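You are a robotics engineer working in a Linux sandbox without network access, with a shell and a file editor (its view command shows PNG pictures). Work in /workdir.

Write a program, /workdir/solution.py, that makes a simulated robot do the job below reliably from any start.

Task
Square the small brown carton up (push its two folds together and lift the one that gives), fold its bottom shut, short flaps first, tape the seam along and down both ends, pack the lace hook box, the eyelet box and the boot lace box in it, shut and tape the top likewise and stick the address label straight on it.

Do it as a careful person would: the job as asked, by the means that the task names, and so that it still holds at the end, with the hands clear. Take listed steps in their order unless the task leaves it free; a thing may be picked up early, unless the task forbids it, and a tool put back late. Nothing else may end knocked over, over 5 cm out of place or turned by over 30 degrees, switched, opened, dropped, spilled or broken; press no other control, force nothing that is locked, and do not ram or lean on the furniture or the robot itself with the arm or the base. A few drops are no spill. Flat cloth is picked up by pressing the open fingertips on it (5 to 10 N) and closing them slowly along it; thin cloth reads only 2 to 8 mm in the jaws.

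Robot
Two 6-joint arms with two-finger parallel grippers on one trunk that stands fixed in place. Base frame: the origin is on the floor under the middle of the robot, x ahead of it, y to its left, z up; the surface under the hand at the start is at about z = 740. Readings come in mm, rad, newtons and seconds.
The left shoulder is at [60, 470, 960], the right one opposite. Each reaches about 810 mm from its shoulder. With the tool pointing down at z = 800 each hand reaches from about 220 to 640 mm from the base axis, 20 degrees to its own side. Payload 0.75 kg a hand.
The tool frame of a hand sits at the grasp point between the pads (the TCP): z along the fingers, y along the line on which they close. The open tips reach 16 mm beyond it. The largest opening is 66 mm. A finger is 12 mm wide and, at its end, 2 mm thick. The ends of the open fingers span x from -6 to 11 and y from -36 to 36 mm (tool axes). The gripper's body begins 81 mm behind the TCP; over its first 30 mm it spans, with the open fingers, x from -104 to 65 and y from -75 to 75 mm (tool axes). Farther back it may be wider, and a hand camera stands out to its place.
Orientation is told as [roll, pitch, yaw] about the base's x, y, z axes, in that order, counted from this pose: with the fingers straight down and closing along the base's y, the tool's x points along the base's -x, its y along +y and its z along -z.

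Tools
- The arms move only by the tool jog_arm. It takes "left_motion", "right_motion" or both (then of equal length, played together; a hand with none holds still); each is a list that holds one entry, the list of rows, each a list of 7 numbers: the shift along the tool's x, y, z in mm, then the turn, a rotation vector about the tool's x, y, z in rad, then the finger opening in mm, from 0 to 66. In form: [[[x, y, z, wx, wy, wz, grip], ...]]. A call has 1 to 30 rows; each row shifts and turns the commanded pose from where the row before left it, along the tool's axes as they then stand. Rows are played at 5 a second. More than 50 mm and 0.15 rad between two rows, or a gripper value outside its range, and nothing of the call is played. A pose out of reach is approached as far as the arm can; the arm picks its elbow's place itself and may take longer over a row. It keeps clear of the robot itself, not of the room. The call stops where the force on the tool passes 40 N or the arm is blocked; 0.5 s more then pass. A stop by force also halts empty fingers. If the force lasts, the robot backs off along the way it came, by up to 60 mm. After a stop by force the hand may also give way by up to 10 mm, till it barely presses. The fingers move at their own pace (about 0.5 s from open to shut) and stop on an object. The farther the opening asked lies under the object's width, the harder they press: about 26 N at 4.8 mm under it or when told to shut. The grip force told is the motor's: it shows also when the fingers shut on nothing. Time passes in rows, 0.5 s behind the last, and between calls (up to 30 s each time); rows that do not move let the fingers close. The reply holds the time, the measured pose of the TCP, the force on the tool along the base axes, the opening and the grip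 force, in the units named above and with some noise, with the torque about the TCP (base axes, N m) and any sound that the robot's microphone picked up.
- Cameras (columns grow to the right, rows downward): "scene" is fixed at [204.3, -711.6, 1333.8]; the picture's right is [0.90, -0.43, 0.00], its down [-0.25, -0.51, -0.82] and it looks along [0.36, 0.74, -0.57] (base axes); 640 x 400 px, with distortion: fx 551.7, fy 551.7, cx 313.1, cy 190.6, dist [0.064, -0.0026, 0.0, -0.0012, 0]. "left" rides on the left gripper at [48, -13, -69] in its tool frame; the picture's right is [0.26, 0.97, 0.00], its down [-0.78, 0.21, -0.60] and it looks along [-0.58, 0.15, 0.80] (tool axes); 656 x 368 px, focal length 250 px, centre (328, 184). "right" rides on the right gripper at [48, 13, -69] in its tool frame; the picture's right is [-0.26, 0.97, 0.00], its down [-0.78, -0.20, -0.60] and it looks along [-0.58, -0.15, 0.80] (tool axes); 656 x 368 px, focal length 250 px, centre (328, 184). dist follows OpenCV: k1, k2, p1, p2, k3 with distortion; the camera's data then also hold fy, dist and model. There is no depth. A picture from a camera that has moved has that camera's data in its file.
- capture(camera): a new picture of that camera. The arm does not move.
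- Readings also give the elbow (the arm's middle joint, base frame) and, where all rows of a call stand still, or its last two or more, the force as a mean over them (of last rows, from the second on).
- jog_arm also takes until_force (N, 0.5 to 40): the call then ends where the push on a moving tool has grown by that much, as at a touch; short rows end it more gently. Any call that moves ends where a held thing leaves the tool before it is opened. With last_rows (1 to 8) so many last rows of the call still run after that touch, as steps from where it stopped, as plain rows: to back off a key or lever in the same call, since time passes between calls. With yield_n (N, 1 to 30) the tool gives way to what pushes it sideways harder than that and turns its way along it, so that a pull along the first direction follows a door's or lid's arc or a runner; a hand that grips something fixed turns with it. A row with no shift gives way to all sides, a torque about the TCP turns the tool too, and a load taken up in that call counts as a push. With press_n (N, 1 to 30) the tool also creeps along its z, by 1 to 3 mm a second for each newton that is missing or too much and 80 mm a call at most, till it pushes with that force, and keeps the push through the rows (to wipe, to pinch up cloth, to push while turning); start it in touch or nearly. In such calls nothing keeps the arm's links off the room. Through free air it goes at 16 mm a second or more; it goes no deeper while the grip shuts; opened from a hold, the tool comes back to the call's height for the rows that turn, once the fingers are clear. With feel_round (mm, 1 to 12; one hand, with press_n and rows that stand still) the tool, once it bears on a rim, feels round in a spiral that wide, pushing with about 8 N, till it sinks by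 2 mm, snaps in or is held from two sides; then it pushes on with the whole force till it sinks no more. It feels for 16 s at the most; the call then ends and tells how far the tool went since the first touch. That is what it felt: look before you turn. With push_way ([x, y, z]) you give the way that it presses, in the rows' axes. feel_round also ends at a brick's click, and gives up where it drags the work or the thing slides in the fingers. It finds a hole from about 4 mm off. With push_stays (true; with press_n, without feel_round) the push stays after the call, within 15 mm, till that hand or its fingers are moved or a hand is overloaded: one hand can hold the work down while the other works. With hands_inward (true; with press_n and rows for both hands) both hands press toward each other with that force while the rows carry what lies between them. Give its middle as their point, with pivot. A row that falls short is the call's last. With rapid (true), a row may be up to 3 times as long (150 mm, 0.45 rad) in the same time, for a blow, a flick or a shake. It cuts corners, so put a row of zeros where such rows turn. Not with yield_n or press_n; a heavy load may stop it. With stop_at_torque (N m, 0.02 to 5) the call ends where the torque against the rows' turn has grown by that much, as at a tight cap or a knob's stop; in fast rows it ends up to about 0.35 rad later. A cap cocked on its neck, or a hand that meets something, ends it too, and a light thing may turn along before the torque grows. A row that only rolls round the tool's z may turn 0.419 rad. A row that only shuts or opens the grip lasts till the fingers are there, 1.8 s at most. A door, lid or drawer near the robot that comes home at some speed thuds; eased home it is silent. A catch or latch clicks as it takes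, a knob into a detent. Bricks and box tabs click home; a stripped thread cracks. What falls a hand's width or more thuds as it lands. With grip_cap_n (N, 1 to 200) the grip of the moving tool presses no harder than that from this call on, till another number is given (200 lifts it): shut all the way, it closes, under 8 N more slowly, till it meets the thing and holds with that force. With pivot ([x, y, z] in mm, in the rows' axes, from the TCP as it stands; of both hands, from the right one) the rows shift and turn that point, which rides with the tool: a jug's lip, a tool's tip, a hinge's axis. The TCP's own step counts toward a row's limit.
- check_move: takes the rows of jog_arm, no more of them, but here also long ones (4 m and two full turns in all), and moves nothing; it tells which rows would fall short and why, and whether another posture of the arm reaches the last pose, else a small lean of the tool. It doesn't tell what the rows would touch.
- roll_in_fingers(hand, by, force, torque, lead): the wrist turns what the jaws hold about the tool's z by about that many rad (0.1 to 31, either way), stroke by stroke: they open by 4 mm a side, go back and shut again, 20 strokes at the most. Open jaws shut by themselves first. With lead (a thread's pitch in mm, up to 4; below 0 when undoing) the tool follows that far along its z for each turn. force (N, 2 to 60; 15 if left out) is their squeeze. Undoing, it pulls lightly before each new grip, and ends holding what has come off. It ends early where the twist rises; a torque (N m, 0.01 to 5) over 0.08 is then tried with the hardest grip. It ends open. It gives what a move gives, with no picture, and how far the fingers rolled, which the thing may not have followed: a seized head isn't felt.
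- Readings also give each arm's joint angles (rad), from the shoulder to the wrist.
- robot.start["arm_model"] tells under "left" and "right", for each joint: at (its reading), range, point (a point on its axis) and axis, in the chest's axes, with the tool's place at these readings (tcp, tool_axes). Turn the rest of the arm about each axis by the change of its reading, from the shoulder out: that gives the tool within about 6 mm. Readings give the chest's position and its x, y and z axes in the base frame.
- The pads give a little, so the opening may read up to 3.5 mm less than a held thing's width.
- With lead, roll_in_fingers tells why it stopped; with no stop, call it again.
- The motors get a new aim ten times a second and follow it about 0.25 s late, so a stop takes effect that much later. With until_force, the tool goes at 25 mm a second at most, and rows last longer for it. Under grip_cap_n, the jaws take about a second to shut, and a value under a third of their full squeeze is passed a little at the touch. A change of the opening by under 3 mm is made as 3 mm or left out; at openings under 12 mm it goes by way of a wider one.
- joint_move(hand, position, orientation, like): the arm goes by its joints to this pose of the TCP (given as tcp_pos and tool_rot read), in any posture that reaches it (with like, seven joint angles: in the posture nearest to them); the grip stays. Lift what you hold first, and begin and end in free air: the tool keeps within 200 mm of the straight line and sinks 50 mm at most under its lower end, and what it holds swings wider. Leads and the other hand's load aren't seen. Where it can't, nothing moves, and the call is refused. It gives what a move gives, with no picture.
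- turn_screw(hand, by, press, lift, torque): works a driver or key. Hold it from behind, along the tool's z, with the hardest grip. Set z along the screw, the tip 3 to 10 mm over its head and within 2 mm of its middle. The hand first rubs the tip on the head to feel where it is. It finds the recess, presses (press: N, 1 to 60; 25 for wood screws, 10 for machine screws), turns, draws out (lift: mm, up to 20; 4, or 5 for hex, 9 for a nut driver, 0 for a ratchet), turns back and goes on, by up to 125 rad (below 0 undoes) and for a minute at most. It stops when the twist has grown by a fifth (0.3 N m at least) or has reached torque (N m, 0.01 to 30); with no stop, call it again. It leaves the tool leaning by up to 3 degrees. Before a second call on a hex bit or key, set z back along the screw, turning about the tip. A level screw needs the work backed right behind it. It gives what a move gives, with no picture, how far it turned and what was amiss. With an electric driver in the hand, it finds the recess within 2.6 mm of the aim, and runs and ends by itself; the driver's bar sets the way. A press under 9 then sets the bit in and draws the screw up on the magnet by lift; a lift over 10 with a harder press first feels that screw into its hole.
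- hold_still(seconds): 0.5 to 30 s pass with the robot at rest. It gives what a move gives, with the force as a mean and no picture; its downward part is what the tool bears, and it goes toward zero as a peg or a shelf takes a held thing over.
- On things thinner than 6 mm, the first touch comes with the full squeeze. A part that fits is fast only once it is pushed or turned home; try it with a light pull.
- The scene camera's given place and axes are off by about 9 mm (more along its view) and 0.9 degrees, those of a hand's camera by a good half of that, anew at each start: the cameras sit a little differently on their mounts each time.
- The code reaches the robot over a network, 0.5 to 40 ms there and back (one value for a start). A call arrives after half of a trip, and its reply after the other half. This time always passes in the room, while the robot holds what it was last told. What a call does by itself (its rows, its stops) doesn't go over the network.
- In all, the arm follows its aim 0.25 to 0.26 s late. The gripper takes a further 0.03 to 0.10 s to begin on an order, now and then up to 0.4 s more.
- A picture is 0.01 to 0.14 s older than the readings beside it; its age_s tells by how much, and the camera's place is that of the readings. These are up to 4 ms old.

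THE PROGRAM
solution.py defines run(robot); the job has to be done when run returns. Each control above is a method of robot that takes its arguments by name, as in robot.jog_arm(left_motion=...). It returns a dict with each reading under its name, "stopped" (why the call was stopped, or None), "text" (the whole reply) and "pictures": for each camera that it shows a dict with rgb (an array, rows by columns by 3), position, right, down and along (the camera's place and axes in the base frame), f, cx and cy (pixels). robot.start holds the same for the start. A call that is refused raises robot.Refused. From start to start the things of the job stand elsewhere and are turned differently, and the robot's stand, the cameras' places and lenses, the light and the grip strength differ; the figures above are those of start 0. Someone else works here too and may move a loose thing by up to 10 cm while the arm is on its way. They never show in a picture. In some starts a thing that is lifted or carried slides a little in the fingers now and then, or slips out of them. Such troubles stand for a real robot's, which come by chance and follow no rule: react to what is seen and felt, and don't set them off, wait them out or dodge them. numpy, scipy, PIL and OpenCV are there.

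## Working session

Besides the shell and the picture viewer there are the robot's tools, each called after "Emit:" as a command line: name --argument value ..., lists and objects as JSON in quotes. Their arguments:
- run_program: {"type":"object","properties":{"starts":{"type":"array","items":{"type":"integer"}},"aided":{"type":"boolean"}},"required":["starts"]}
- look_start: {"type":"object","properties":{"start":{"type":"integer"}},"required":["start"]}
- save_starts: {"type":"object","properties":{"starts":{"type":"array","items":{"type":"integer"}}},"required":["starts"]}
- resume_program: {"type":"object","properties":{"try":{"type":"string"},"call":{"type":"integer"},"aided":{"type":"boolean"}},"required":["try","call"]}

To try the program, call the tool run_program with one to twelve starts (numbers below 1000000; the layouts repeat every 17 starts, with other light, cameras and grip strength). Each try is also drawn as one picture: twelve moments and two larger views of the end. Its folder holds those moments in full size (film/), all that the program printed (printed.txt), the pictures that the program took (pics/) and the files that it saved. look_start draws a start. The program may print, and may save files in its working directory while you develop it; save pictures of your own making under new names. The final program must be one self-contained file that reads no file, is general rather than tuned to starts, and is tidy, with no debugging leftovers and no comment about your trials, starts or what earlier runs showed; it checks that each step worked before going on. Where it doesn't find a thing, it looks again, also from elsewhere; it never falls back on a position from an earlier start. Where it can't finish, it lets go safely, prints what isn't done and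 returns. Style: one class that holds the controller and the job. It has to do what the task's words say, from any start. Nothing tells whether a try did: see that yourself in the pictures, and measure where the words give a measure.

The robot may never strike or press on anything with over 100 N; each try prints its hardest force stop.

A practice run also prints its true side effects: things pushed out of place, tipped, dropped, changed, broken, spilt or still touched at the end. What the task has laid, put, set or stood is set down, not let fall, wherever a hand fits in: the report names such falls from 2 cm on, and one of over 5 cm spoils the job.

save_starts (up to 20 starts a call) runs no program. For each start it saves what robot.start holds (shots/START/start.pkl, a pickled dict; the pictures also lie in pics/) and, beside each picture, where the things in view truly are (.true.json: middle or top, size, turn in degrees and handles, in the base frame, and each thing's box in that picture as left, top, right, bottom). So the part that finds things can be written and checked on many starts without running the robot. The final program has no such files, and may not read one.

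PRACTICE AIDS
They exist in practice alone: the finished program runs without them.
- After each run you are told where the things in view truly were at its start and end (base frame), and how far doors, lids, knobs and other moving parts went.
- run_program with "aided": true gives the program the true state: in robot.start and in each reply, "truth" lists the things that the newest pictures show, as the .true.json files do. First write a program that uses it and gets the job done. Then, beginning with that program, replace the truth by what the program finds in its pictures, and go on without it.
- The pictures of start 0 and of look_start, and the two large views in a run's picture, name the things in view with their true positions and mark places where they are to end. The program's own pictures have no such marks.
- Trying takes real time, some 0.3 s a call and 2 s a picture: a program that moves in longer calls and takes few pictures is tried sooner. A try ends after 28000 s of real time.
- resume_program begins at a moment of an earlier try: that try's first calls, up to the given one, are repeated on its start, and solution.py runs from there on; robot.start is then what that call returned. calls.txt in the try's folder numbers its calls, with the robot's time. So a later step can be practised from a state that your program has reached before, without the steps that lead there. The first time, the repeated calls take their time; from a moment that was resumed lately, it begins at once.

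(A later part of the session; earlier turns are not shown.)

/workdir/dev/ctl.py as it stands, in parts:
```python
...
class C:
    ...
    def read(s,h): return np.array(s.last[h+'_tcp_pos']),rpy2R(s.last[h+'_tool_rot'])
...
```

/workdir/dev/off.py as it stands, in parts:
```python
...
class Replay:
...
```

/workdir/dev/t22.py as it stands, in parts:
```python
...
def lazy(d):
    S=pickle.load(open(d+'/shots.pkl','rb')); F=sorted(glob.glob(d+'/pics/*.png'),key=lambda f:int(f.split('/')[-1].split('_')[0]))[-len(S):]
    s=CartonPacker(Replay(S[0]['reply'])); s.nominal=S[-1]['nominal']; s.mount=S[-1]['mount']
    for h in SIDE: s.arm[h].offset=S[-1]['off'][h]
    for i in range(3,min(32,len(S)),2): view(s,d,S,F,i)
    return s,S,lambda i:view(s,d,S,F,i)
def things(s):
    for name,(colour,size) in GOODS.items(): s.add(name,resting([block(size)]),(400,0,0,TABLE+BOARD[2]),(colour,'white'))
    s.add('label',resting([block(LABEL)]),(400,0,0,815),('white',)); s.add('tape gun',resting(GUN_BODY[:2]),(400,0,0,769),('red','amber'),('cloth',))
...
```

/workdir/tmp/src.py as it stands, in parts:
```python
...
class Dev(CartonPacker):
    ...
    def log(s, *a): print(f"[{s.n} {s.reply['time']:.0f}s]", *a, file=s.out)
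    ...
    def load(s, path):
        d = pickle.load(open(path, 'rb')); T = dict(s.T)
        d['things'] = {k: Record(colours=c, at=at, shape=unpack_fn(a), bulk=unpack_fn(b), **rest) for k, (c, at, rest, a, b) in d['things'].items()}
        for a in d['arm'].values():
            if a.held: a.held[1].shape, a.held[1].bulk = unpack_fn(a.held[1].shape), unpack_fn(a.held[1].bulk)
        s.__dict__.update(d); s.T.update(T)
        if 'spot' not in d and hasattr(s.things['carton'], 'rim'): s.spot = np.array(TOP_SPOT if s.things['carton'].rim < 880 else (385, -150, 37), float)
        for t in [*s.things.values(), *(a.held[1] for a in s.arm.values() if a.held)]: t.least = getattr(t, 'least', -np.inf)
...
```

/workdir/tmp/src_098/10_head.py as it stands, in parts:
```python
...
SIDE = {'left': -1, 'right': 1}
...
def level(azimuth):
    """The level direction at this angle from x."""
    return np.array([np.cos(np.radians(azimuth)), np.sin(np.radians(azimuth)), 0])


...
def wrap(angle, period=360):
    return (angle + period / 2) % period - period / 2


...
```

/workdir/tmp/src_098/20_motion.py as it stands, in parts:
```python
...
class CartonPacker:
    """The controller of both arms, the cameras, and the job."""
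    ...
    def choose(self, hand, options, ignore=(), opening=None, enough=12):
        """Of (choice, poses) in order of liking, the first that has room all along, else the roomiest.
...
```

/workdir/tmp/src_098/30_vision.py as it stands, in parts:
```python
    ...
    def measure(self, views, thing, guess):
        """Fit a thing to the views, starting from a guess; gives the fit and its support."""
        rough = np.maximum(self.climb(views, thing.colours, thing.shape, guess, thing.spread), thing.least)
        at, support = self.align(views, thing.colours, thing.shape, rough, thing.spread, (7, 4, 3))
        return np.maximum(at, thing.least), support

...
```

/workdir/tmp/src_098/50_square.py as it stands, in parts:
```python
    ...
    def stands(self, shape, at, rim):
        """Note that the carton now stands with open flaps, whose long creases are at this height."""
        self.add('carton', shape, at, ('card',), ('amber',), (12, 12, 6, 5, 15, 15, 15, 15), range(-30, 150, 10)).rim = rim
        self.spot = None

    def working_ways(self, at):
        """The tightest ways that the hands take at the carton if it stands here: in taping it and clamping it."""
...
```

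```bash
cd /workdir && grep -n "measure carton\|=====\|TROUBLE" runs/098_start187/log.txt | sed -n '/crease2/,/label/p' | cut -c1-330; echo; grep -n "measure carton\|=====\|TROUBLE" runs/098_start197/log.txt | sed -n '/crease2/,/label/p' | cut -c1-330 | head -14
```

```text
453:[613 1254s] ===== crease2
465:[628 1278s]   measure carton [98, 99] from [ 361.4 -186.2   52.7   93.2    2.8   25.     0.6    6.3] to [ 336.7 -219.1   52.6   90.9    2.9   21.6    1.     2.1] sup 0.95 sh 0.77 TRUE [ 340.2 -219.5  792. ] 53.0 tilt 90 W 87.3 {'leftB': 90, 'frontB': 90, 'backB': 90, 'rightB': 90, 'rightT': 16}
475:[642 1305s]   measure carton [100, 101] from [ 336.7 -219.1   52.6   90.9    2.9   21.6    1.    25. ] to [ 344.7 -198.4   56.2   99.4   -0.2   13.4   20.3   15.4] sup 0.57 sh 0.95 TRUE [ 363.5 -189.5  792. ] 52.0 tilt 90 W 87.3 {'leftB': 90, 'frontB': 90, 'backB': 90, 'leftT': 25, 'rightB': 90, 'rightT': 16}
491:[662 1358s]   measure carton [102, 103] from [ 344.7 -198.4   56.2   99.4   -0.2   90.    20.3   15.4] to [ 337.4 -216.9   53.4   93.    -1.2   90.     4.6   20.3] sup 0.85 sh 0.90 TRUE [ 348.9 -214.5  792. ] 54.0 tilt 90 W 87.3 {'leftB': 90, 'frontB': 90, 'backB': 90, 'leftT': 25, 'rightB': 90, 'rightT': 89}
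506:[684 1418s]   measure carton [104, 105, 106] from [ 337.4 -216.9   53.4   93.    -1.2   90.     4.6   90. ] to [ 348.7 -212.5   52.1   92.4    3.    90.     0.9   90. ] sup 0.86 sh 0.94 TRUE [ 353.5 -210.5  792. ] 52.0 tilt 90 W 87.3 {'leftB': 90, 'frontB': 90, 'backB': 90, 'leftT': 86, 'rightB': 90, 'rightT': 89}
508:[685 1420s] ===== tape2
524:[706 1459s]   measure carton [109, 110] from [ 348.7 -212.5   52.1   92.4   90.    90.    90.    90. ] to [ 346.1 -217.1   53.1   91.9   90.    90.    90.    90. ] sup 0.96 sh 0.99 TRUE [ 354.3 -210.8  792. ] 52.0 tilt 90 W 87.6 {'leftB': 90, 'frontB': 90, 'backB': 90, 'leftT': 90, 'frontT': 90, 'backT': 90, 'rightB': 90, 'r
556:[734 1508s] TROUBLE tape2 the left arm cannot reach its place @shut_and_tape>finish_tape>move
575:[768 1575s]   measure carton [113, 114, 115] from [ 344.1 -219.7   53.1   91.9   90.    90.    90.    90. ] to [ 343.8 -218.5   51.8   91.4   90.    90.    90.    90. ] sup 0.94 sh 0.98 TRUE [ 349.3 -217.8  792. ] 52.0 tilt 90 W 87.6 {'leftB': 90, 'frontB': 90, 'backB': 90, 'leftT': 90, 'frontT': 90, 'backT': 90, 'rightB': 9
579:[771 1585s] ===== tape2
580:[779 1602s]   measure carton [116, 117, 118] from [ 343.8 -218.5   51.8   91.4   90.    90.    90.    90. ] to [ 343.2 -219.6   51.8   91.5   90.    90.    90.    90. ] sup 0.87 sh 0.98 TRUE [ 349.3 -217.8  792. ] 52.0 tilt 90 W 87.6 {'leftB': 90, 'frontB': 90, 'backB': 90, 'leftT': 90, 'frontT': 90, 'backT': 90, 'rightB': 9
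585:[784 1612s] TROUBLE tape2 there is no room for the left hand @shut_and_tape>shut_long_flaps>face_flaps>prepare
590:[803 1652s]   measure carton [121, 122, 123] from [ 343.2 -219.6   51.8   91.5   90.    90.    90.    90. ] to [ 343.8 -218.8   51.7   91.5   90.    90.    90.    90. ] sup 0.94 sh 0.98 TRUE [ 349.3 -217.8  792. ] 52.0 tilt 90 W 87.6 {'leftB': 90, 'frontB': 90, 'backB': 90, 'leftT': 90, 'frontT': 90, 'backT': 90, 'rightB': 9
595:[816 1686s]   measure carton [124, 125, 126] from [ 369.7 -184.3   53.    91.5   90.    90.    90.    90. ] to [ 369.2 -184.6   50.5   91.8   90.    90.    90.    90. ] sup 0.94 sh 0.98 TRUE [ 374.6 -183.8  792. ] 51.0 tilt 90 W 87.6 {'leftB': 90, 'frontB': 90, 'backB': 90, 'leftT': 90, 'frontT': 90, 'backT': 90, 'rightB': 9
596:[816 1686s] ===== tape2
597:[823 1703s]   measure carton [127, 128, 129] from [ 369.2 -184.6   50.5   91.8   90.    90.    90.    90. ] to [ 367.8 -185.6   51.4   90.4   90.    90.    90.    90. ] sup 0.78 sh 0.97 TRUE [ 374.6 -183.8  792. ] 51.0 tilt 90 W 87.6 {'leftB': 90, 'frontB': 90, 'backB': 90, 'leftT': 90, 'frontT': 90, 'backT': 90, 'rightB': 9
612:[845 1744s]   measure carton [132, 133] from [ 367.8 -185.6   51.4   90.4   90.    90.    90.    90. ] to [ 368.6 -188.    51.2   90.1   87.4   90.    90.    90. ] sup 0.87 sh 0.99 TRUE [ 374.6 -183.7  792. ] 51.0 tilt 90 W 87.5 {'leftB': 90, 'frontB': 90, 'backB': 90, 'leftT': 90, 'frontT': 90, 'backT': 90, 'rightB': 90, 'r
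683:[916 1870s]   measure carton [136, 137, 138] from [ 368.6 -188.    51.2   90.1   90.    90.    90.    90. ] to [ 365.4 -171.9   52.4   87.8   89.8   81.4   80.5   87.5] sup 0.61 sh 0.95 TRUE [ 375.6 -182.7  792. ] 51.0 tilt 90 W 87.5 {'leftB': 90, 'frontB': 90, 'backB': 90, 'leftT': 90, 'frontT': 90, 'backT': 90, 'rightB': 9
685:[917 1872s] ===== label

387:[527 1064s] ===== crease2
398:[541 1088s]   measure carton [89, 90] from [ 367.  -178.    53.3   93.     2.9   25.     0.9   13.8] to [ 338.4 -212.    52.7   90.5    1.2   17.4    2.7    1.4] sup 0.79 sh 0.84 TRUE [ 333.4 -216.6  792. ] 52.0 tilt 90 W 87.4 {'leftB': 90, 'frontB': 90, 'backB': 90, 'rightB': 90, 'rightT': 14}
410:[556 1114s]   measure carton [91, 92] from [ 338.4 -212.    52.7   90.5    1.2   17.4    2.7   25. ] to [ 354.5 -171.9   60.5   85.8   -6.6   16.2    1.5   25. ] sup 0.68 sh 0.96 TRUE [ 361.7 -181.6  792. ] 51.0 tilt 90 W 87.4 {'leftB': 90, 'frontB': 90, 'backB': 90, 'leftT': 20, 'rightB': 90, 'rightT': 14}
426:[576 1170s]   measure carton [93, 94] from [ 354.5 -171.9   60.5   85.8   -6.6   90.     1.5   25. ] to [ 360.5 -183.1   55.4   91.3   -0.1   90.     3.3   25. ] sup 0.68 sh 0.91 TRUE [ 361.2 -187.6  792. ] 53.0 tilt 90 W 87.4 {'leftB': 90, 'frontB': 90, 'backB': 90, 'leftT': 19, 'rightB': 90, 'rightT': 69}
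441:[598 1225s]   measure carton [95, 96, 97] from [ 360.5 -183.1   55.4   91.3   -0.1   90.     3.3   90. ] to [ 373.3 -175.8   52.6   93.     3.1   90.     0.8   90. ] sup 0.89 sh 0.93 TRUE [ 368.4 -178.6  792. ] 52.0 tilt 90 W 87.4 {'leftB': 90, 'frontB': 90, 'backB': 90, 'leftT': 91, 'rightB': 90, 'rightT': 68}
443:[599 1227s] ===== tape2
450:[608 1248s] TROUBLE tape2 the move was stopped (stopped in row 9 (left hand): the force on the tool passed its limit at 40 N (the readings are from after the stop); the commanded pose is now the measured one) @shut_and_tape>shut_long_flaps>fold_both
455:[630 1298s]   measure carton [100, 101, 102] from [ 373.3 -175.8   52.6   93.     3.1   90.     0.8   90. ] to [ 378.8 -180.7   56.3   93.4    3.1   90.     1.2   81.4] sup 0.89 sh 0.92 TRUE [ 374.2 -182.4  792. ] 56.0 tilt 90 W 87.4 {'leftB': 90, 'frontB': 90, 'backB': 90, 'leftT': 91, 'rightB': 90, 'rightT': 68}
456:[630 1298s] ===== tape2
463:[639 1321s] TROUBLE tape2 the move was stopped (stopped in row 9 (left hand): the force on the tool passed its limit at 40 N (the readings are from after the stop); the commanded pose is now the measured one) @shut_and_tape>shut_long_flaps>fold_both
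468:[661 1370s]   measure carton [105, 106, 107] from [ 378.8 -180.7   56.3   93.4    3.1   90.     1.2   81.4] to [ 383.3 -184.4   59.1   93.6    2.9   90.    -1.7   81.5] sup 0.87 sh 0.92 TRUE [ 377.5 -187.3  792. ] 58.0 tilt 90 W 87.4 {'leftB': 90, 'frontB': 90, 'backB': 90, 'leftT': 91, 'rightB': 90, 'rightT': 69}
473:[674 1401s]   measure carton [108, 109, 110] from [ 368.9 -173.5   53.    93.6    2.9   90.    -1.7   81.5] to [ 368.7 -176.9   52.5   92.8    2.9   90.     1.5   84.9] sup 0.90 sh 0.93 TRUE [ 364.4 -178.6  792. ] 52.0 tilt 90 W 87.4 {'leftB': 90, 'frontB': 90, 'backB': 90, 'leftT': 91, 'rightB': 90, 'rightT': 68}
474:[674 1401s] ===== tape2
484:[686 1425s] TROUBLE tape2 the move was stopped (stopped in row 9 (left hand): the force on the tool passed its limit at 40 N (the readings are from after the stop); the commanded pose is now the measured one) @shut_and_tape>shut_long_flaps>fold_both
```

```bash
cd /workdir && sed -n '/    def measure/,/    def recognise/p' src/30_vision.py; sed -n '/    def find/,$p' src/40_survey.py src/30_vision.py | head -90
```

```text
    def measure(self, views, thing, guess):
        """Fit a thing to the views, starting from a guess; gives the fit and its support."""
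        rough = np.maximum(self.climb(views, thing.colours, thing.shape, guess, thing.spread), thing.least)
        at, support = self.align(views, thing.colours, thing.shape, rough, thing.spread, (7, 4, 3))
        return np.maximum(at, thing.least), support

    def vantage(self, hand, target, azimuth, dip, distance, roll=0):
        """The pose from which the hand's camera sees the target in this direction, clear of the fingers."""
        axes = pointing(azimuth, dip, roll) @ spin(1, np.radians(14))
        return tip_at(target - distance * pointing(azimuth, dip)[:, 2], axes, np.array([48, 13 * SIDE[hand], -69]))

    def peek(self, hand, target, azimuth, dip, distance):
        """A picture of the target from as near to this direction and distance as the arm gets."""
        changes = product((0, 15, -15, 35, -35, 60, -60, 90, -90), (0, 12, -12, 25, -25), (0, 40, -40, 90, 160),
                          (0, 30, -30, 70, -70))
        ranked = sorted(changes, key=lambda change: np.abs(change) @ [1, 1.2, 0.35, 0.5])
        self.prepare(hand, ((None, [self.vantage(hand, target, azimuth + a, dip + b, distance + c, roll)])
                            for a, b, c, roll in ranked), enough=20)
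        return self.snap(hand)
    def find(self, name, views, hand):
        """Search the table for a thing; if these views do not show it well, look again from elsewhere."""
        for attempt in range(4):
            if self.recognise(name, views, self.scan(views, self.things[name])):
                return
            views = self.overview(hand, 40) + (self.overview(other(hand), 40) if attempt else [])
        raise RuntimeError(f'the {name} was not found')

    def refresh(self, name, views, hand):
        """Measure a thing anew, or search for it if it has gone; gives how far it is from where it was thought."""
        thing = self.things[name]
        before = thing.at
        if not self.recognise(name, views, before):
            self.find(name, views, hand)
        return np.linalg.norm(thing.at[:2] - before[:2]) + 1.5 * abs(wrap(thing.at[2] - before[2], 180))

    def inspect(self, name, *hands, dip=50, distance=380):
        """Measure a thing with these hands' cameras and the scene camera; gives the views."""
        middle, views = np.vstack(self.things[name].shape(self.things[name].at)).mean(0), []
        for hand in hands:
            views.append(self.peek(hand, middle, bearing(middle - shoulder(hand)), dip, distance))
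            self.park(hand)
        views.append(self.snap('scene'))
        self.refresh(name, views, hands[0])
        return views

    def reach_for(self, hand, name, way, choices, opening, ignore=()):
        """Go to the start of the best way to a thing, and again as long as it is then seen elsewhere; gives the way."""
        for _ in range(4):
            choice = self.prepare(hand, ((choice, way(*choice)) for choice in choices), (name, *ignore), opening)
            goal = self.arm[hand].goal
            if self.refresh(name, [self.snap(hand)], hand) < 15 and self.arm[hand].goal is goal:
                return way(*choice)
        raise RuntimeError(f'the {name} does not stay in its place')

    def survey(self):
        """Calibrate on the flat carton, then find everything else."""
        self.add('unknown', resting([block((520, 1400, 85))]), (450, -100, 0, TABLE))
        for camera in self.mount:
            self.snap(camera)
        for hand in SIDE:
            self.park(hand)
        carton = self.add('carton', lying_carton, (400, 0, 0, 2), ('card',), ('amber',), yaws=range(-175, 0, 5))
        for _ in range(3):
            views = [self.snap('scene')]
            self.find('carton', views, 'right')
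            for hand in SIDE:
                for q in self.calibration_poses(hand, 11):
                    with suppress(RuntimeError):
                        self.travel(hand, q)
                        views.append(self.snap(hand))
                self.park(hand)
            views.append(self.snap('scene'))
            before, after = (self.measure([view], carton, carton.at)[0] for view in (views[0], views[-1]))
            if np.abs(before - after).max() < 4 and self.calibrate(views[:-1]) > 0.7:
                break
        else:
            raise RuntimeError('the cameras could not be calibrated')
        left, right = self.overview('left') + views[-1:], self.overview('right') + views[-1:]
        mat, cells = self.plan_view(views + left + right, ('mat',), TABLE)
        self.edge = cells[np.argmax((mat[:, np.abs(cells[0, :, 1] + 200) < 400] > 0.3).mean(1) > 0.35), 0, 0]
        for name, (colour, size) in GOODS.items():
            self.add(name, resting([block(size)]), (400, 0, 0, TABLE + BOARD[2]), (colour, 'white'))
            self.find(name, left, 'left')
        board = self.add('board', resting([block(BOARD)]), (400, 0, 0, TABLE), ('card',))
        board.at = self.measure(left, board, np.r_[self.things['eyelet box'].at[:3], TABLE])[0]
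        self.add('label', resting([block(LABEL)]), (400, 0, 0, TABLE + FEEDER[2]), ('white',),
                 bulk=resting([block(LABEL), block(FEEDER, 25) - Z * FEEDER[2]]))
        self.find('label', left, 'left')
        self.add('tape gun', resting(GUN_BODY[:2]), (400, 0, 0, TABLE + 29), ('red', 'amber'), ('cloth',),
                 yaws=range(-60, 61, 10), bulk=resting(GUN_BODY))
        self.find('tape gun', right, 'right')
        del self.things['unknown']

    # -------------------------------------------------------------------------------------------------- pictures

    def snap(self, camera):
        """A new picture, freed of distortion and of the camera's colour cast."""
        picture = self.robot.capture(camera=camera)['pictures'][camera]
        rgb = picture['rgb']
        place = picture['position'], np.c_[picture['right'], picture['down'], picture['along']]
        view = Record(camera=camera, f=picture['f'], centre=np.array([picture['cx'], picture['cy']]), scores={},
                      weight=1.0 if camera in SIDE else 0.35)
        if 'dist' in picture:
            matrix = np.array([[view.f, 0, picture['cx']], [0, picture['fy'], picture['cy']], [0, 0, 1]])
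            rgb = cv2.undistort(rgb, matrix, np.array(picture['dist']), None, matrix * [1, view.f / picture['fy'], 1])
        if camera in SIDE:
            p, axes = self.read_pose(camera)
            point, turned = self.nominal.setdefault(camera, (axes.T @ (place[0] - p), axes.T @ place[1]))
            view.q = self.read_joints(camera, tip_at(place[0], place[1] @ turned.T, point))
```

```bash
cd /workdir && cat dev/t50.py; ls dev; sed -n '/    def climb/,/    def align/p' src/30_vision.py
```

```text
import sys,glob,re
for d in sorted(sum((glob.glob('/workdir/runs/'+a+'*') for a in sys.argv[1:]),[])):
    L=open(d+'/log.txt').read().split('\n'); last=''; st=''
    for i,l in enumerate(L):
        if '=====' in l: st=l.split()[-1]
        m=re.search(r'ROLLER\[([^]]*)\] turned\[([^]]*)\]',l)
        if m: last=m.groups()
        if "measure ('card', 'amber', 'red', 'cloth')" in l:
            a=re.search(r'\[(\d+)\] from .* to (\[.*\]) sup (\S+)',l); off=-3-float(L[i+1].split()[-1])
            print(d[-12:],st,a[1],re.sub(' +',' ',a[2]),a[3],'off %.1f'%off,'TRUE',last[0].split()[1],'turned',last[1].split()[1], 'TROUBLE' if 'TROUBLE' in L[i+2] else '')
an1.py
an2.py
an3.py
an4.py
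an5.py
an6.py
an7.py
b.sh
base0.py
base1.py
bx.py
cal.py
cal2.py
ctl.py
e1.py
e10.py
e11.py
e12.py
e13.py
e14.py
e15.py
e16.py
e17.py
e18.py
e19.py
e2.py
e20.py
e21.py
e22.py
e23.py
e24.py
e25.py
e26.py
e27.py
e28.py
e29.py
e3.py
e30.py
e31.py
e32.py
e4.py
e5.py
e50.py
e6.py
e7.py
e8.py
e9.py
ed.py
end.sh
ends.py
errs.py
fl.py
fr.py
fr2.py
g1.py
g2.py
g3.py
g4.py
g5.py
gun.py
harness.py
j1.py
j2.py
j3.py
j4.py
j5.py
j6.py
j7.py
kin.py
kin_inc.py
known.py
last.sh
lay.py
lb.py
lg.sh
ls.sh
mall.sh
mk.sh
mock.py
off.py
og.py
pic.py
pk.py
pre.py
r4.py
r5.py
reach1.py
reach2.py
reach3.py
rg.sh
rl.sh
sg.sh
sheet.py
sq.py
st.py
st.sh
t1.py
t10.py
t11.py
t12.py
t13.py
t14.py
t15.py
t16.py
t17.py
t18.py
t19.py
t2.py
t20.py
t21.py
t22.py
t23.py
t24.py
t25.py
t26.py
t27.py
t28.py
t29.py
t3.py
t30.py
t31.py
t32.py
t33.py
t34.py
t35.py
t36.py
t37.py
t38.py
t39.py
t4.py
t40.py
t41.py
t42.py
t43.py
t44.py
t45.py
t46.py
t47.py
t48.py
t49.py
t5.py
t50.py
t51.py
t52.py
t53.py
t54.py
t6.py
t7.py
t8.py
t9.py
    def climb(self, views, colours, shape, guess, spread):
        """Shift a shape's parameters step by step till it covers as much of its colours as it can; flaps also leap."""
        lenses = [self.lens(view) for view in views]

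        def cover(at):
            parts = shape(at)
            return sum(view.weight * float(np.vdot(self.evidence(view, colours), self.silhouette(
                view, self.outlines(view, lens, parts)))) for view, lens in zip(views, lenses))

        at, best = np.array(guess, float), cover(guess)
        for size in (1, 0.5, 6, 3, 1, 0.5, 0.25, 0.12, 0.06):
            for _ in range(8):
                before = best
                for i, sign in product(np.flatnonzero(spread)[4 * (size > 1):], (1, -1)):
                    trial = at + np.eye(len(at))[i] * sign * size * spread[i]
                    trial[4:] = np.clip(trial[4:], -25, 90)
                    value = cover(trial)
                    if value > best + 15 * size:
                        at, best = trial, value
                if best == before:
                    break
        return at

    def plan_view(self, views, colours, z):
        """The evidence as it falls on a level plane over the table, in cells of 5 mm; also the cells' places."""
        cells = np.stack(np.meshgrid(np.arange(160, 720, 5.0), np.arange(-800, 520, 5.0), [z], indexing='ij'), 3)[:, :, 0]
        seen = np.array([map_coordinates(self.evidence(view, colours), self.project(
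            view, self.lens(view), cells).T[::-1], order=1).T for view in views])
        return seen.sum(0) / np.maximum(np.abs(seen).sum(0), 1), cells

    def scan(self, views, thing):
        """Search the table for the place and yaw at which a thing that shows all the marking colours fits best."""
        z = min(np.vstack(thing.shape(thing.at))[:, 2].max() - 3, TABLE + 80)
        seen, cells = self.plan_view(views, thing.colours, z)
        marked = [np.maximum(self.plan_view(views, (mark,), z)[0], 0) for mark in thing.marks]
        best = -np.inf, thing.at
        for yaw in thing.yaws:
            inside = np.zeros((121, 121), np.uint8)
            for part in thing.shape(np.r_[0, 0, yaw, thing.at[3:]]):
                cv2.fillConvexPoly(inside, cv2.convexHull(np.round(part[:, 1::-1] / 5 + 60).astype(np.int32)), 1)
            near = cv2.dilate(inside, np.ones((7, 7), np.uint8))
            match = cv2.filter2D(seen, -1, 1.5 * inside - 0.5 * near, borderType=cv2.BORDER_CONSTANT)
            for mark in marked:
                match *= np.minimum(1, cv2.filter2D(mark, -1, near / (0.15 * inside.sum())))
            if match.max() > best[0]:
                best = match.max(), np.r_[cells.reshape(-1, 3)[match.argmax(), :2], yaw, thing.at[3:]]
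        return best[1]

    def measure(self, views, thing, guess):
        """Fit a thing to the views, starting from a guess; gives the fit and its support."""
        rough = np.maximum(self.climb(views, thing.colours, thing.shape, guess, thing.spread), thing.least)
        at, support = self.align(views, thing.colours, thing.shape, rough, thing.spread, (7, 4, 3))
        return np.maximum(at, thing.least), support

    def vantage(self, hand, target, azimuth, dip, distance, roll=0):
        """The pose from which the hand's camera sees the target in this direction, clear of the fingers."""
        axes = pointing(azimuth, dip, roll) @ spin(1, np.radians(14))
        return tip_at(target - distance * pointing(azimuth, dip)[:, 2], axes, np.array([48, 13 * SIDE[hand], -69]))

    def peek(self, hand, target, azimuth, dip, distance):
        """A picture of the target from as near to this direction and distance as the arm gets."""
        changes = product((0, 15, -15, 35, -35, 60, -60, 90, -90), (0, 12, -12, 25, -25), (0, 40, -40, 90, 160),
                          (0, 30, -30, 70, -70))
        ranked = sorted(changes, key=lambda change: np.abs(change) @ [1, 1.2, 0.35, 0.5])
        self.prepare(hand, ((None, [self.vantage(hand, target, azimuth + a, dip + b, distance + c, roll)])
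                            for a, b, c, roll in ranked), enough=20)
        return self.snap(hand)
```

```bash
cd /workdir && cat dev/off.py; echo ------; cat dev/t53.py | head -30; nproc
```

```text
import pickle,glob,time,sys,numpy as np,cv2
np.set_printoptions(precision=1,suppress=True,linewidth=220)
src=''.join(open(f).read() for f in sorted(glob.glob('/workdir/src/[1-8]*.py')))
exec(compile(src,'SRC','exec'),globals())
class Replay:
    class Refused(Exception): pass
    def __init__(s,start): s.start=start
    def capture(s,camera): return s.next
def replay(s,reply):
    s.robot.next=reply; return s.snap(next(iter(reply['pictures'])))
def overlay(s,view,rgb,parts,colours=None,reach=3):
    im=rgb.copy(); o=s.outlines(view,s.lens(view),parts); m=s.silhouette(view,o)
    if colours: 
        e=s.evidence(view,colours); im=(im*0.7+np.stack([np.clip(e,0,1),0*e,np.clip(-e,0,1)],2)*60).astype(np.uint8)
    im[(m-cv2.erode(m,np.ones((3,3),np.uint8)))>0]=(255,255,0); return im
def sheet(ims,c=3,out='/workdir/tmp/v.png',k=1):
    h=max(i.shape[0] for i in ims); w=max(i.shape[1] for i in ims); W=np.zeros((h*((len(ims)+c-1)//c),w*c,3),np.uint8)
    for j,i in enumerate(ims): W[j//c*h:j//c*h+i.shape[0],j%c*w:j%c*w+i.shape[1]]=i
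    cv2.imwrite(out,cv2.resize(W[...,::-1],None,fx=k,fy=k,interpolation=cv2.INTER_AREA))
def load_run(d):
    """views of a dev run, with the calibration that held at its end"""
    S=pickle.load(open(d+'/shots.pkl','rb')); F=sorted(glob.glob(d+'/pics/*.png'),key=lambda f:int(f.split('/')[-1].split('_')[0]))[-len(S):]
    s=CartonPacker(Replay(S[0]['reply'])); s.nominal=S[-1]['nominal']; s.mount=S[-1]['mount']; V=[]
    for h in SIDE: s.arm[h].offset=S[-1]['off'][h]
    for x,f in zip(S,F):
        assert x['cam'] in f.split('/')[-1],(x['cam'],f)
        rgb=cv2.imread(f)[...,::-1].copy(); s.reply=x['reply']; v=replay(s,{'pictures':{x['cam']:{**x['pic'],'rgb':rgb}}}); v.rgb=rgb; v.T=x['T']; v.shot=x; V.append(v)
    return s,V
def classes(v):
    pal={'mat':(60,140,90),'card':(190,140,80),'white':(230,230,230),'red':(255,0,0),'amber':(255,150,0),'yellow':(255,255,0),'green':(0,255,0),'blue':(0,0,255),'cloth':(255,0,255)}
    k=np.argmin([np.min([np.linalg.norm(v.chroma-np.float32(c),axis=2) for c in cs],0) for cs in COLOURS.values()],0)
    return (np.array([pal.get(n,(0,255,255)) for n in COLOURS])[k]*np.clip((v.bright-32)/22,0,1)[...,None]).astype(np.uint8)
------
exec(open('/workdir/dev/t22.py').read().split("if __name__")[0])
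CASES=[]
def turned(s,g):
    c = np.array(g['centre'], float); d = np.array(g['handles'][0]) - c; G0 = s.pose('right')[1] @ GUN_GRASP[1].T
    def f(w):
        G = turn(w) @ G0; y = np.radians(g['yaw'])
        return np.r_[(G @ [-93.4, -17.5, 0] - d) / .5, (np.degrees(np.arccos(np.clip(G[2, 2], -1, 1))) - g['tilt']) / .3, (G[1, 0] * np.cos(y) - G[0, 0] * np.sin(y)) / (.005 * np.hypot(G[0, 0], G[1, 0]) + 1e-3)]
    w = least_squares(f, np.zeros(3)).x; G=turn(w)@G0
    return w@G0,(c+G@GUN_GRIP-s.pose('right')[0])@G0,(c+G@GUN_ROLLER-s.pose('right')[0])@G0-(GUN_ROLLER-GUN_GRIP)
for d in sorted(sum((glob.glob('/workdir/runs/'+a+'*') for a in sys.argv[1:]),[])):
  try: s,S,V=lazy(d)
  except Exception as e: print(d,e); continue
  for i,x in enumerate(S):
    r=x['reply']
    if not(x['cam']=='right' and 18<r['right_width']<25 and r['right_grasp_force']>15 and 'red tape gun' in x['fresh']): continue
    v=V(i); g=x['T']['red tape gun']
    if g['centre'][2]<785 or 'handles' not in g: continue
    w,sh,ro=turned(s,g)
    CASES.append(dict(name=d[-12:],i=i,v=v,reply=r,nominal=s.nominal,mount=x['mount'],off=x['off'],turned=w,shift=sh,roller=ro,tilt=g['tilt']))
pickle.dump(CASES,open('/workdir/tmp/sight2.pkl','wb')); print(len(CASES))
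for c in CASES[::2]: print(c['name'],c['i'],c['tilt'],c['turned'],c['shift'],c['roller'])
2
```

```bash
cd /workdir && sed -n '1,/if __name__/p' dev/t22.py && cat > dev/t55.py <<'EOF'
exec(open('/workdir/dev/t22.py').read().split("if __name__")[0])
import re
for d in sorted(sum((glob.glob('/workdir/runs/'+a+'*') for a in sys.argv[1:]),[])):
  L=open(d+'/log.txt').read().split('\n'); st=''; k=0
  try: s,S,V=lazy(d)
  except Exception as e: print(d,e); continue
  for l in L:
    if '=====' in l: st=l.split()[-1]
    m=re.search(r'measure carton \[(.*?)\] from \[(.*?)\] to \[(.*?)\] sup (\S+).*TRUE \[(.*?)\] (\S+)',l)
    if st=='crease2' and m and k<4:
      views=[V(int(i)) for i in m[1].split(',')]; g=np.array(m[2].split(),float); tr=np.r_[np.array(m[5].split(),float)[:2],float(m[6])]
      s.stands(upright_carton,g,844); th=s.things['carton']; out=''
      for sh in (0,20,40):
        at,sup=s.measure(views,th,g+np.r_[level(g[2])[:2]*sh*(-1,1)[k%2],np.zeros(6)]); e=at[:3]-tr; u=level(g[2])[:2]
        out+=' | %5.1f %5.1f %4.1f s%.2f'%(e[:2]@u,np.cross(u,e[:2]),wrap(e[2],180),sup)
      print(d[-12:],k,out,flush=True); k+=1
EOF
timeout 500 python3 dev/t55.py 098 2>&1 | grep -v Deprec | grep -v cross
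```

```text
exec(open('/workdir/dev/off.py').read())
import re
def view(s,d,S,F,i):
    x=S[i]; rgb=cv2.imread(F[i])[...,::-1].copy(); s.reply=x['reply']; v=replay(s,{'pictures':{x['cam']:{**x['pic'],'rgb':rgb}}}); v.rgb=rgb; return v
def lazy(d):
    S=pickle.load(open(d+'/shots.pkl','rb')); F=sorted(glob.glob(d+'/pics/*.png'),key=lambda f:int(f.split('/')[-1].split('_')[0]))[-len(S):]
    s=CartonPacker(Replay(S[0]['reply'])); s.nominal=S[-1]['nominal']; s.mount=S[-1]['mount']
    for h in SIDE: s.arm[h].offset=S[-1]['off'][h]
    for i in range(3,min(32,len(S)),2): view(s,d,S,F,i)
    return s,S,lambda i:view(s,d,S,F,i)
def things(s):
    for name,(colour,size) in GOODS.items(): s.add(name,resting([block(size)]),(400,0,0,TABLE+BOARD[2]),(colour,'white'))
    s.add('label',resting([block(LABEL)]),(400,0,0,815),('white',)); s.add('tape gun',resting(GUN_BODY[:2]),(400,0,0,769),('red','amber'),('cloth',))
if __name__=='__main__':
098_start187 0  |  -1.8   2.5 -0.4 s0.94 |   2.1   4.0 -0.5 s0.92 |  -4.3   3.9 -0.5 s0.96
098_start187 1  | -19.2   9.6  4.2 s0.58 |  -6.1   2.3  0.2 s0.91 |  -5.9   2.3  0.2 s0.89
098_start187 2  |  -8.3   8.2 -0.5 s0.84 |  -8.9   8.1 -0.4 s0.84 |  -8.0   3.0 -1.2 s0.94
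098_start187 3  |  -4.5   2.6  0.0 s0.86 |  -4.5   2.6  0.1 s0.86 |  -4.5   2.6  0.1 s0.86
098_start188 0  |   2.4   3.7 -0.4 s0.89 |   1.4   3.4 -0.4 s0.90 |   0.5   3.2 -0.4 s0.89
098_start188 1  |  -5.0   2.7  0.1 s0.80 |  -1.5   3.6 -0.2 s0.85 |  -1.5   3.5 -0.3 s0.85
098_start188 2  |  -2.0   2.7 -0.5 s0.87 |  -2.1   2.7 -0.5 s0.87 |  -2.2   2.9 -0.6 s0.85
098_start188 3  |   0.1   1.7  0.3 s0.90 |   0.2   1.7  0.3 s0.90 |   0.2   1.8  0.3 s0.90
098_start189 0  |  10.4  -4.6 -1.1 s0.78 |   6.2  -4.8 -1.1 s0.84 |  -5.2  -4.3 -1.1 s0.90
098_start189 1  | -17.2  13.0  9.0 s0.73 | -15.4  11.2  7.4 s0.75 | -10.6  -4.5 -1.9 s0.86
098_start189 2  | -12.3   0.0 -1.4 s0.88 | -12.9   5.9 -0.9 s0.82 | -13.1   5.9 -0.9 s0.82
098_start189 3  |  -7.3  -2.8 -1.9 s0.81 |  -7.3  -2.8 -1.9 s0.81 |  -7.2  -3.1 -2.0 s0.81
098_start190 0  |   1.1  -2.6 -0.5 s0.94 |   1.0  -2.7 -0.5 s0.97 |   0.8  -2.6 -0.5 s0.97
098_start190 1  |   0.9  -3.7 -0.5 s0.92 |   1.0  -3.7 -0.5 s0.92 |   1.0  -3.6 -0.5 s0.92
098_start190 2  |  -0.2  -2.7 -0.3 s0.95 |  -0.5  -2.9 -0.2 s0.95 |  -0.2  -2.6 -0.3 s0.95
098_start190 3  |   2.1  -2.7  0.8 s0.91 |   2.1  -2.7  0.8 s0.91 |   2.1  -2.7  0.8 s0.90
098_start191 0  |  15.2  -6.9 -0.8 s0.72 |   3.0  -6.7 -0.7 s0.88 |   2.9  -6.7 -0.7 s0.88
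098_start191 1  |  -7.1   7.7  9.4 s0.59 |  -1.1   6.8  8.2 s0.66 |   1.4  -6.6 -0.5 s0.74
098_start191 2  |   0.4  -7.4 -0.1 s0.91 |   0.0  -5.6  0.0 s0.89 |   0.2  -5.7  0.1 s0.89
098_start191 3  |   3.3  -7.0  0.3 s0.83 |   3.2  -7.0  0.3 s0.83 |   3.2  -7.0  0.3 s0.83
098_start192 0  |   1.1   4.9 -0.6 s0.85 |   2.3   5.4 -0.6 s0.83 |   0.7   4.8 -0.6 s0.84
098_start192 1  |  -2.1  15.2  7.7 s0.71 |   0.5   3.3  0.6 s0.84 |   0.7   3.2  0.5 s0.83
098_start192 2  |  -1.1   4.0 -0.6 s0.88 |  -1.2   3.9 -0.6 s0.88 |  -1.4   3.9 -0.6 s0.86
098_start192 3  |   0.5   2.6  0.2 s0.85 |   0.5   2.6  0.2 s0.86 |   0.5   2.6  0.2 s0.86
098_start193 0  |   2.1  -0.3 -0.4 s0.94 |   2.4   0.2 -0.5 s0.95 |   1.0  -0.8 -0.4 s0.94
098_start193 1  |  -0.3   8.5  6.4 s0.66 |   1.2  -1.6  0.6 s0.92 |   1.5  -1.8  0.4 s0.91
098_start193 2  |  -0.7  -2.0 -0.4 s0.96 |  -2.2   4.5  0.3 s0.86 |  -2.4   4.8  0.2 s0.86
098_start193 3  |   0.9  -1.6  0.2 s0.89 |   0.9  -1.6  0.2 s0.89 |   0.9  -1.7  0.2 s0.89
098_start194 0  |   5.8  -1.7  0.7 s0.94 |   6.2  -1.3  0.7 s0.95 |   5.6  -1.6  0.8 s0.94
098_start194 1  |   2.0  -3.4 -0.9 s0.74 |   1.8  -3.1 -1.1 s0.72 |   3.0  -2.4  0.5 s0.87
098_start194 2  |   0.3  -0.3 -0.7 s0.77 |   0.1  -0.5 -0.8 s0.76 |  -0.0  -0.6 -0.9 s0.76
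098_start194 3  |   4.5  -1.6  0.2 s0.84 |   4.5  -1.5  0.2 s0.85 |   4.5  -1.6  0.2 s0.84
098_start195 0  |  -1.0   3.9 -0.6 s0.97 |  -1.0   3.9 -0.6 s0.97 |  -1.9   3.6 -0.5 s0.97
098_start195 1  |  -3.7   2.6 -0.1 s0.81 |  -2.7   1.8  0.0 s0.92 |  -2.7   1.8  0.0 s0.92
098_start195 2  |  -1.2   1.9 -0.3 s0.94 |  -1.3   1.7 -0.4 s0.94 |  -1.3   1.5 -0.4 s0.94
098_start195 3  |  -1.5   0.7 -0.1 s0.87 |  -1.5   0.7 -0.1 s0.87 |  -1.5   0.7 -0.1 s0.87
098_start196 0  |  -2.6   2.0 -0.1 s0.90 |  -2.3   2.3 -0.1 s0.88 |  -2.9   1.8 -0.1 s0.90
098_start196 1  |  -3.8   1.6  0.4 s0.85 |  -3.6   1.6  0.4 s0.85 |  -3.4   1.6  0.4 s0.84
098_start196 2  |  -4.9   2.5 -0.5 s0.88 |  -5.1   2.2 -0.5 s0.89 |  -5.3   2.4 -0.6 s0.86
098_start196 3  |  -3.0   0.9  0.1 s0.85 |  -3.0   0.9  0.0 s0.85 |  -3.0   0.9  0.1 s0.85
098_start197 0  |   5.7  -1.2  0.6 s0.81 |   5.4  -1.1  0.6 s0.83 |   4.2  -1.7  0.6 s0.87
098_start197 1  |   3.3   6.3  6.3 s0.73 |   2.8   3.3  4.9 s0.75 |   4.4  -2.2  1.3 s0.87
098_start197 2  |   3.8   5.8  4.8 s0.69 |   3.7  -1.4  0.8 s0.88 |   3.6  -1.5  0.8 s0.88
098_start197 3  |   5.1  -2.5  0.6 s0.89 |   5.1  -2.6  0.5 s0.89 |   5.1  -2.6  0.5 s0.89
098_start198 0  |  -0.7   1.8 -0.9 s0.90 |  -1.8   5.0 -0.9 s0.93 |  -2.3   4.8 -0.9 s0.93
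098_start198 1  |  -9.2  14.7  6.9 s0.71 |  -5.7   1.6 -0.9 s0.87 |  -5.6   1.4 -1.1 s0.88
098_start198 2  |  -5.4  11.2 -0.3 s0.77 |  -4.8   5.0 -0.4 s0.85 |  -4.8   4.6 -0.4 s0.88
098_start198 3  |  -3.8   2.9 -0.7 s0.90 |  -3.9   3.1 -0.7 s0.88 |  -3.8   2.9 -0.7 s0.89
```

```bash
cd /workdir && cat > dev/t56.py <<'EOF'
exec(open('/workdir/dev/t22.py').read().split("if __name__")[0])
import re
for d in sorted(sum((glob.glob('/workdir/runs/'+a+'*') for a in sys.argv[1:]),[])):
  L=open(d+'/log.txt').read().split('\n'); st=''; k=0
  try: s,S,V=lazy(d)
  except Exception as e: print(d,e); continue
  for l in L:
    if '=====' in l: st=l.split()[-1]
    m=re.search(r'measure carton \[(.*?)\] from \[(.*?)\] to \[(.*?)\] sup (\S+).*TRUE \[(.*?)\] (\S+)',l)
    if st!='crease2' and m and len(m[2].split())==8 and float(m[4])<0.82:
      views=[V(int(i)) for i in m[1].split(',')]; g=np.array(m[2].split(),float); c=np.array(m[5].split(),float); tr=np.r_[c[:2],float(m[6])]
      s.stands(*((upright_carton,g,844) if c[2]<830 else (upturned_carton,g,911))); th=s.things['carton']; fits=[]
      if st=='label': th.colours='card','amber','white'
      for sh in (0,20,-20,40,-40):
        at,sup=s.measure(views,th,g+np.r_[level(g[2])[:2]*sh,np.zeros(6)]); e=at[:3]-tr; u=level(g[2])[:2]
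        fits.append((sup,' | %5.1f %5.1f %4.1f s%.2f'%(e[:2]@u,u[0]*e[1]-u[1]*e[0],wrap(e[2],180),sup)))
      print(d[-12:],'%-8s'%st,len(views),fits[0][1],max(fits)[1],flush=True); k+=1
EOF
export OMP_NUM_THREADS=1 OPENBLAS_NUM_THREADS=1; (timeout 400 python3 dev/t56.py 098_start18 098_start190 098_start191 098_start192 > tmp/a.txt 2>&1 &  timeout 400 python3 dev/t56.py 098_start19{3,4,5,6,7,8} > tmp/b.txt 2>&1; wait); cat tmp/a.txt tmp/b.txt
```

```text
098_start187 tape1    3  |  -3.7   1.8  1.0 s0.79  |  -4.6   1.7  0.9 s0.85
098_start187 tape2    3  |  -5.7   4.1  0.4 s0.78  |  -5.8   4.1  0.5 s0.79
098_start187 tape2    3  |   1.8  14.6  1.5 s0.60  |   2.0  14.7  1.5 s0.62
098_start188 stand    3  |   1.9   1.8 -0.2 s0.73  |   2.0   1.9 -0.2 s0.74
098_start188 short    3  |  -2.0   2.6  0.7 s0.79  |   0.0   2.3  0.5 s0.84
098_start188 tape1    2  |  -2.6   3.4  0.1 s0.67  |  -2.6   3.4  0.1 s0.67
098_start189 shift1   1  |  -7.6   5.9 -2.5 s0.79  |  -7.9   5.9 -2.8 s0.80
098_start189 shift1   3  |  -8.4  -7.5 -2.5 s0.73  |  -8.2  -7.5 -2.5 s0.74
098_start189 tape1    3  |  -6.4  -8.2 -2.7 s0.78  |  -6.5  -8.2 -2.6 s0.81
098_start189 shift2   1  |   3.8 -23.7 -1.1 s0.71  | -21.4 -24.1 -1.1 s0.73
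098_start189 shift2   1  |   1.9 -20.8 -1.1 s0.65  |  -8.4 -31.4 -0.9 s0.76
098_start189 tape2    3  |  -3.9   3.8 -0.7 s0.79  |  -3.9   3.8 -0.7 s0.79
098_start190 tape1    2  |   2.0  -2.5  1.3 s0.75  |   2.1  -2.5  1.3 s0.77
098_start190 tape1    2  |   1.3  -2.6  1.2 s0.64  |   1.4  -2.5  1.2 s0.65
098_start190 tape1    2  |   1.3  -2.8  1.3 s0.67  |   1.8  -2.6  1.4 s0.69
098_start190 tape1    3  |   5.0  -2.2  1.0 s0.81  |   5.2  -2.3  0.9 s0.81
098_start191 stand    3  |  -2.2  -8.3 -0.3 s0.72  |  -3.6  -7.9 -0.1 s0.84
098_start191 shift1   3  |   4.1  -8.2 -1.1 s0.79  |   4.2  -8.2 -1.2 s0.80
098_start191 tape1    3  |   4.6  -5.5 -0.8 s0.76  |   5.9  -5.3 -0.3 s0.78
098_start191 shift2   1  |   7.6  -1.8 -0.3 s0.81  |   7.6  -1.8 -0.3 s0.81
098_start191 tape2    2  |   0.8  -7.4 -0.5 s0.73  |   1.0  -7.4 -0.4 s0.75
098_start191 tape2    3  |   3.1  -5.2 -0.3 s0.78  |   3.1  -5.2 -0.3 s0.78
098_start192 stand    3  |   0.9   0.8 -0.4 s0.79  |   0.0   2.6  0.6 s0.83
098_start192 shift1   3  |  -1.9   0.7 -0.2 s0.81  |  -1.7   0.7 -0.2 s0.83
098_start192 tape1    3  |  -0.7   4.4  0.2 s0.81  |  -0.7   4.4  0.2 s0.81
098_start192 shift2   1  | -10.8   1.7  0.1 s0.68  | -24.0   4.7  0.1 s0.72
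098_start192 tape2    2  |  -1.3   2.3  0.9 s0.78  |  -1.4   2.3  0.9 s0.79
098_start193 stand    3  |  -0.8  -1.2 -0.3 s0.78  |  -2.6   0.7  0.8 s0.79
098_start193 short    3  |  -3.0  -0.4  0.6 s0.74  |  -3.0  -0.4  0.6 s0.74
098_start193 crease1  3  |  -1.6  -1.9  0.4 s0.69  |  -1.8  -1.8  0.4 s0.70
098_start193 shift1   1  |  -1.1  -0.5  0.2 s0.76  |  -0.8  -0.5  0.2 s0.94
098_start193 shift1   3  |   0.9  -1.9 -1.2 s0.79  |   0.5  -2.8 -1.3 s0.81
098_start193 tape1    2  |   0.6  -2.1  1.4 s0.79  |   0.3  -2.1  1.3 s0.82
098_start195 stand    3  |  -1.8   0.9 -0.6 s0.82  |  -1.8   0.9 -0.6 s0.82
098_start195 short    3  |  -1.9   2.2  0.4 s0.76  |   0.0   1.6 -0.1 s0.79
098_start195 crease1  3  |  -2.7   2.5 -0.4 s0.75  |  -2.7   2.5 -0.3 s0.75
098_start195 shift1   1  |  -1.0   4.1 -0.7 s0.75  |  -0.7   4.2 -0.7 s0.99
098_start196 stand    3  |  -4.6   3.0  0.8 s0.78  |  -4.7   3.1  0.9 s0.78
098_start196 short    3  |  -3.7   2.5  0.5 s0.81  |  -3.8   2.5  0.5 s0.82
098_start196 shift1   3  |  -2.3   0.7 -0.7 s0.75  |  -2.2   0.9 -0.7 s0.78
098_start196 tape1    2  |   0.4   3.5 -0.4 s0.81  |   0.4   3.6 -0.6 s0.81
098_start198 stand    3  |  -1.6   2.5 -1.3 s0.80  |  -3.5   4.2 -0.3 s0.89
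098_start198 shift1   1  |   0.4   6.9 -1.0 s0.77  |   0.9   6.9 -0.8 s0.88
098_start198 turn     3  |  -3.1   1.9  0.0 s0.75  |  -3.1   1.9  0.0 s0.75
098_start198 tape2    2  |  -5.7   3.5 -0.2 s0.87  |  -7.4   3.6 -0.3 s0.88
098_start198 tape2    3  |  -3.5   4.6 -0.1 s0.81  |  -3.6   4.5 -0.2 s0.82
```

```bash
cd /workdir && cat > dev/t57.py <<'EOF'
exec(open('/workdir/dev/off.py').read())
import re
for d in sorted(sum((glob.glob('/workdir/runs/'+a+'*') for a in sys.argv[1:]),[])):
  L=open(d+'/log.txt').read().split('\n'); st=''; last={}
  for l in L:
    if '=====' in l: st=l.split()[-1]
    m=re.search(r'measure carton \[(.*?)\] from \[(.*?)\] to \[(.*?)\] sup (\S+)',l)
    if m: last[st]=np.array(m[2].split(),float),np.array(m[3].split(),float)
  if 'crease2' not in last: continue
  spot=last['shift2'][0]; at=last['crease2'][1]; u=level(spot[2])[:2]; e=at[:2]-spot[:2]
  S=pickle.load(open(d+'/shots.pkl','rb')); s=CartonPacker(Replay(S[0]['reply']))
  for h in SIDE: s.arm[h].offset=S[-1]['off'][h]
  s.stands(upright_carton,at,844)
  rooms=[[round(s.choose(h,w,('carton',*SIDE),o,30).room,1) for h,o,w in s.working_ways(p)] for p in (spot,at)]
  print(d[-12:],spot[:3],'stray %.0f %.0f yaw %.0f'%(e@u,u[0]*e[1]-u[1]*e[0],at[2]-spot[2]),np.array(rooms).ravel())
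EOF
python3 dev/t57.py 095 097 098
```

```text
095_start153 [ 364. -180.   53.] stray -54 -2 yaw -3 [ 24.8  41.4 -11.   -inf]
095_start154 [ 364. -180.   53.] stray -2 -2 yaw -2 [24.8 41.2 20.1 39.5]
095_start155 [ 364. -180.   53.] stray 3 -1 yaw -1 [24.8 41.1 24.3 37.1]
095_start157 [ 364. -180.   53.] stray 10 -2 yaw -2 [24.8 41.3 28.  32.3]
095_start159 [ 364. -180.   53.] stray -4 -0 yaw -1 [24.8 41.2 18.  40.7]
095_start161 [ 364. -180.   53.] stray 3 0 yaw -1 [24.8 41.2 24.8 37.4]
095_start162 [ 364. -180.   53.] stray 10 -3 yaw 0 [24.8 41.3 33.8 38.1]
095_start163 [ 364. -180.   53.] stray 5 -1 yaw -2 [24.8 41.2 23.  34.2]
095_start164 [ 364. -180.   53.] stray -11 -3 yaw -1 [24.8 41.4 16.1 39.8]
095_start168 [ 364. -180.   53.] stray 4 -3 yaw 0 [24.8 41.2 29.6 41. ]
097_start170 [ 364. -180.   53.] stray -125 1 yaw -6 [24.8 41.3 -inf -inf]
097_start171 [ 364. -180.   53.] stray -2 -3 yaw 1 [24.8 41.3 28.1 41.1]
097_start174 [ 364. -180.   53.] stray 1 -0 yaw 0 [24.8 41.3 27.3 41.9]
097_start177 [ 364. -180.   53.] stray -110 4 yaw -8 [24.8 41.3 -inf -inf]
097_start180 [ 364. -180.   53.] stray -19 -3 yaw 4 [24.8 41.3 31.9  6.7]
097_start181 [ 364. -180.   53.] stray 6 -3 yaw 1 [24.8 41.2 32.7 41.6]
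097_start182 [ 364. -180.   53.] stray -23 -2 yaw 1 [24.8 41.3 16.4 18.5]
097_start183 [ 364. -180.   53.] stray -1 0 yaw -0 [24.8 41.3 22.9 41.1]
097_start184 [ 364. -180.   53.] stray -5 -6 yaw 5 [24.8 41.2 46.8 14.1]
097_start185 [ 364. -180.   53.] stray 5 -1 yaw 0 [24.8 41.2 29.5 39.6]
098_start187 [ 364. -180.   53.] stray -35 -7 yaw -1 [24.8 41.3  6.4  0.8]
098_start188 [ 364. -180.   53.] stray 11 -3 yaw -3 [24.8 41.2 27.7 29.1]
098_start189 [ 364. -180.   53.] stray 11 -4 yaw 2 [24.8 41.2 42.  43.4]
098_start190 [ 364. -180.   53.] stray 16 -4 yaw -0 [24.8 41.2 37.5 34.2]
098_start191 [ 364. -180.   53.] stray 1 -9 yaw 3 [24.8 41.3 43.4 28. ]
098_start192 [ 364. -180.   53.] stray 8 -8 yaw 0 [24.8 41.  35.6 42.9]
098_start193 [ 364. -180.   53.] stray -15 -4 yaw -1 [24.8 41.2 15.  32.3]
098_start194 [ 364. -180.   53.] stray -8 -0 yaw -2 [24.8 41.2 14.4 41.8]
098_start195 [ 364. -180.   53.] stray 14 -1 yaw -1 [24.8 41.2 32.6 31. ]
098_start196 [ 364. -180.   53.] stray -11 -3 yaw 0 [24.8 41.2 19.7 38.5]
098_start197 [ 364. -180.   53.] stray 9 -5 yaw -0 [24.8 41.2 32.4 38.4]
098_start198 [ 364. -180.   53.] stray -6 -4 yaw -1 [24.8 41.2 20.5 42.9]
```

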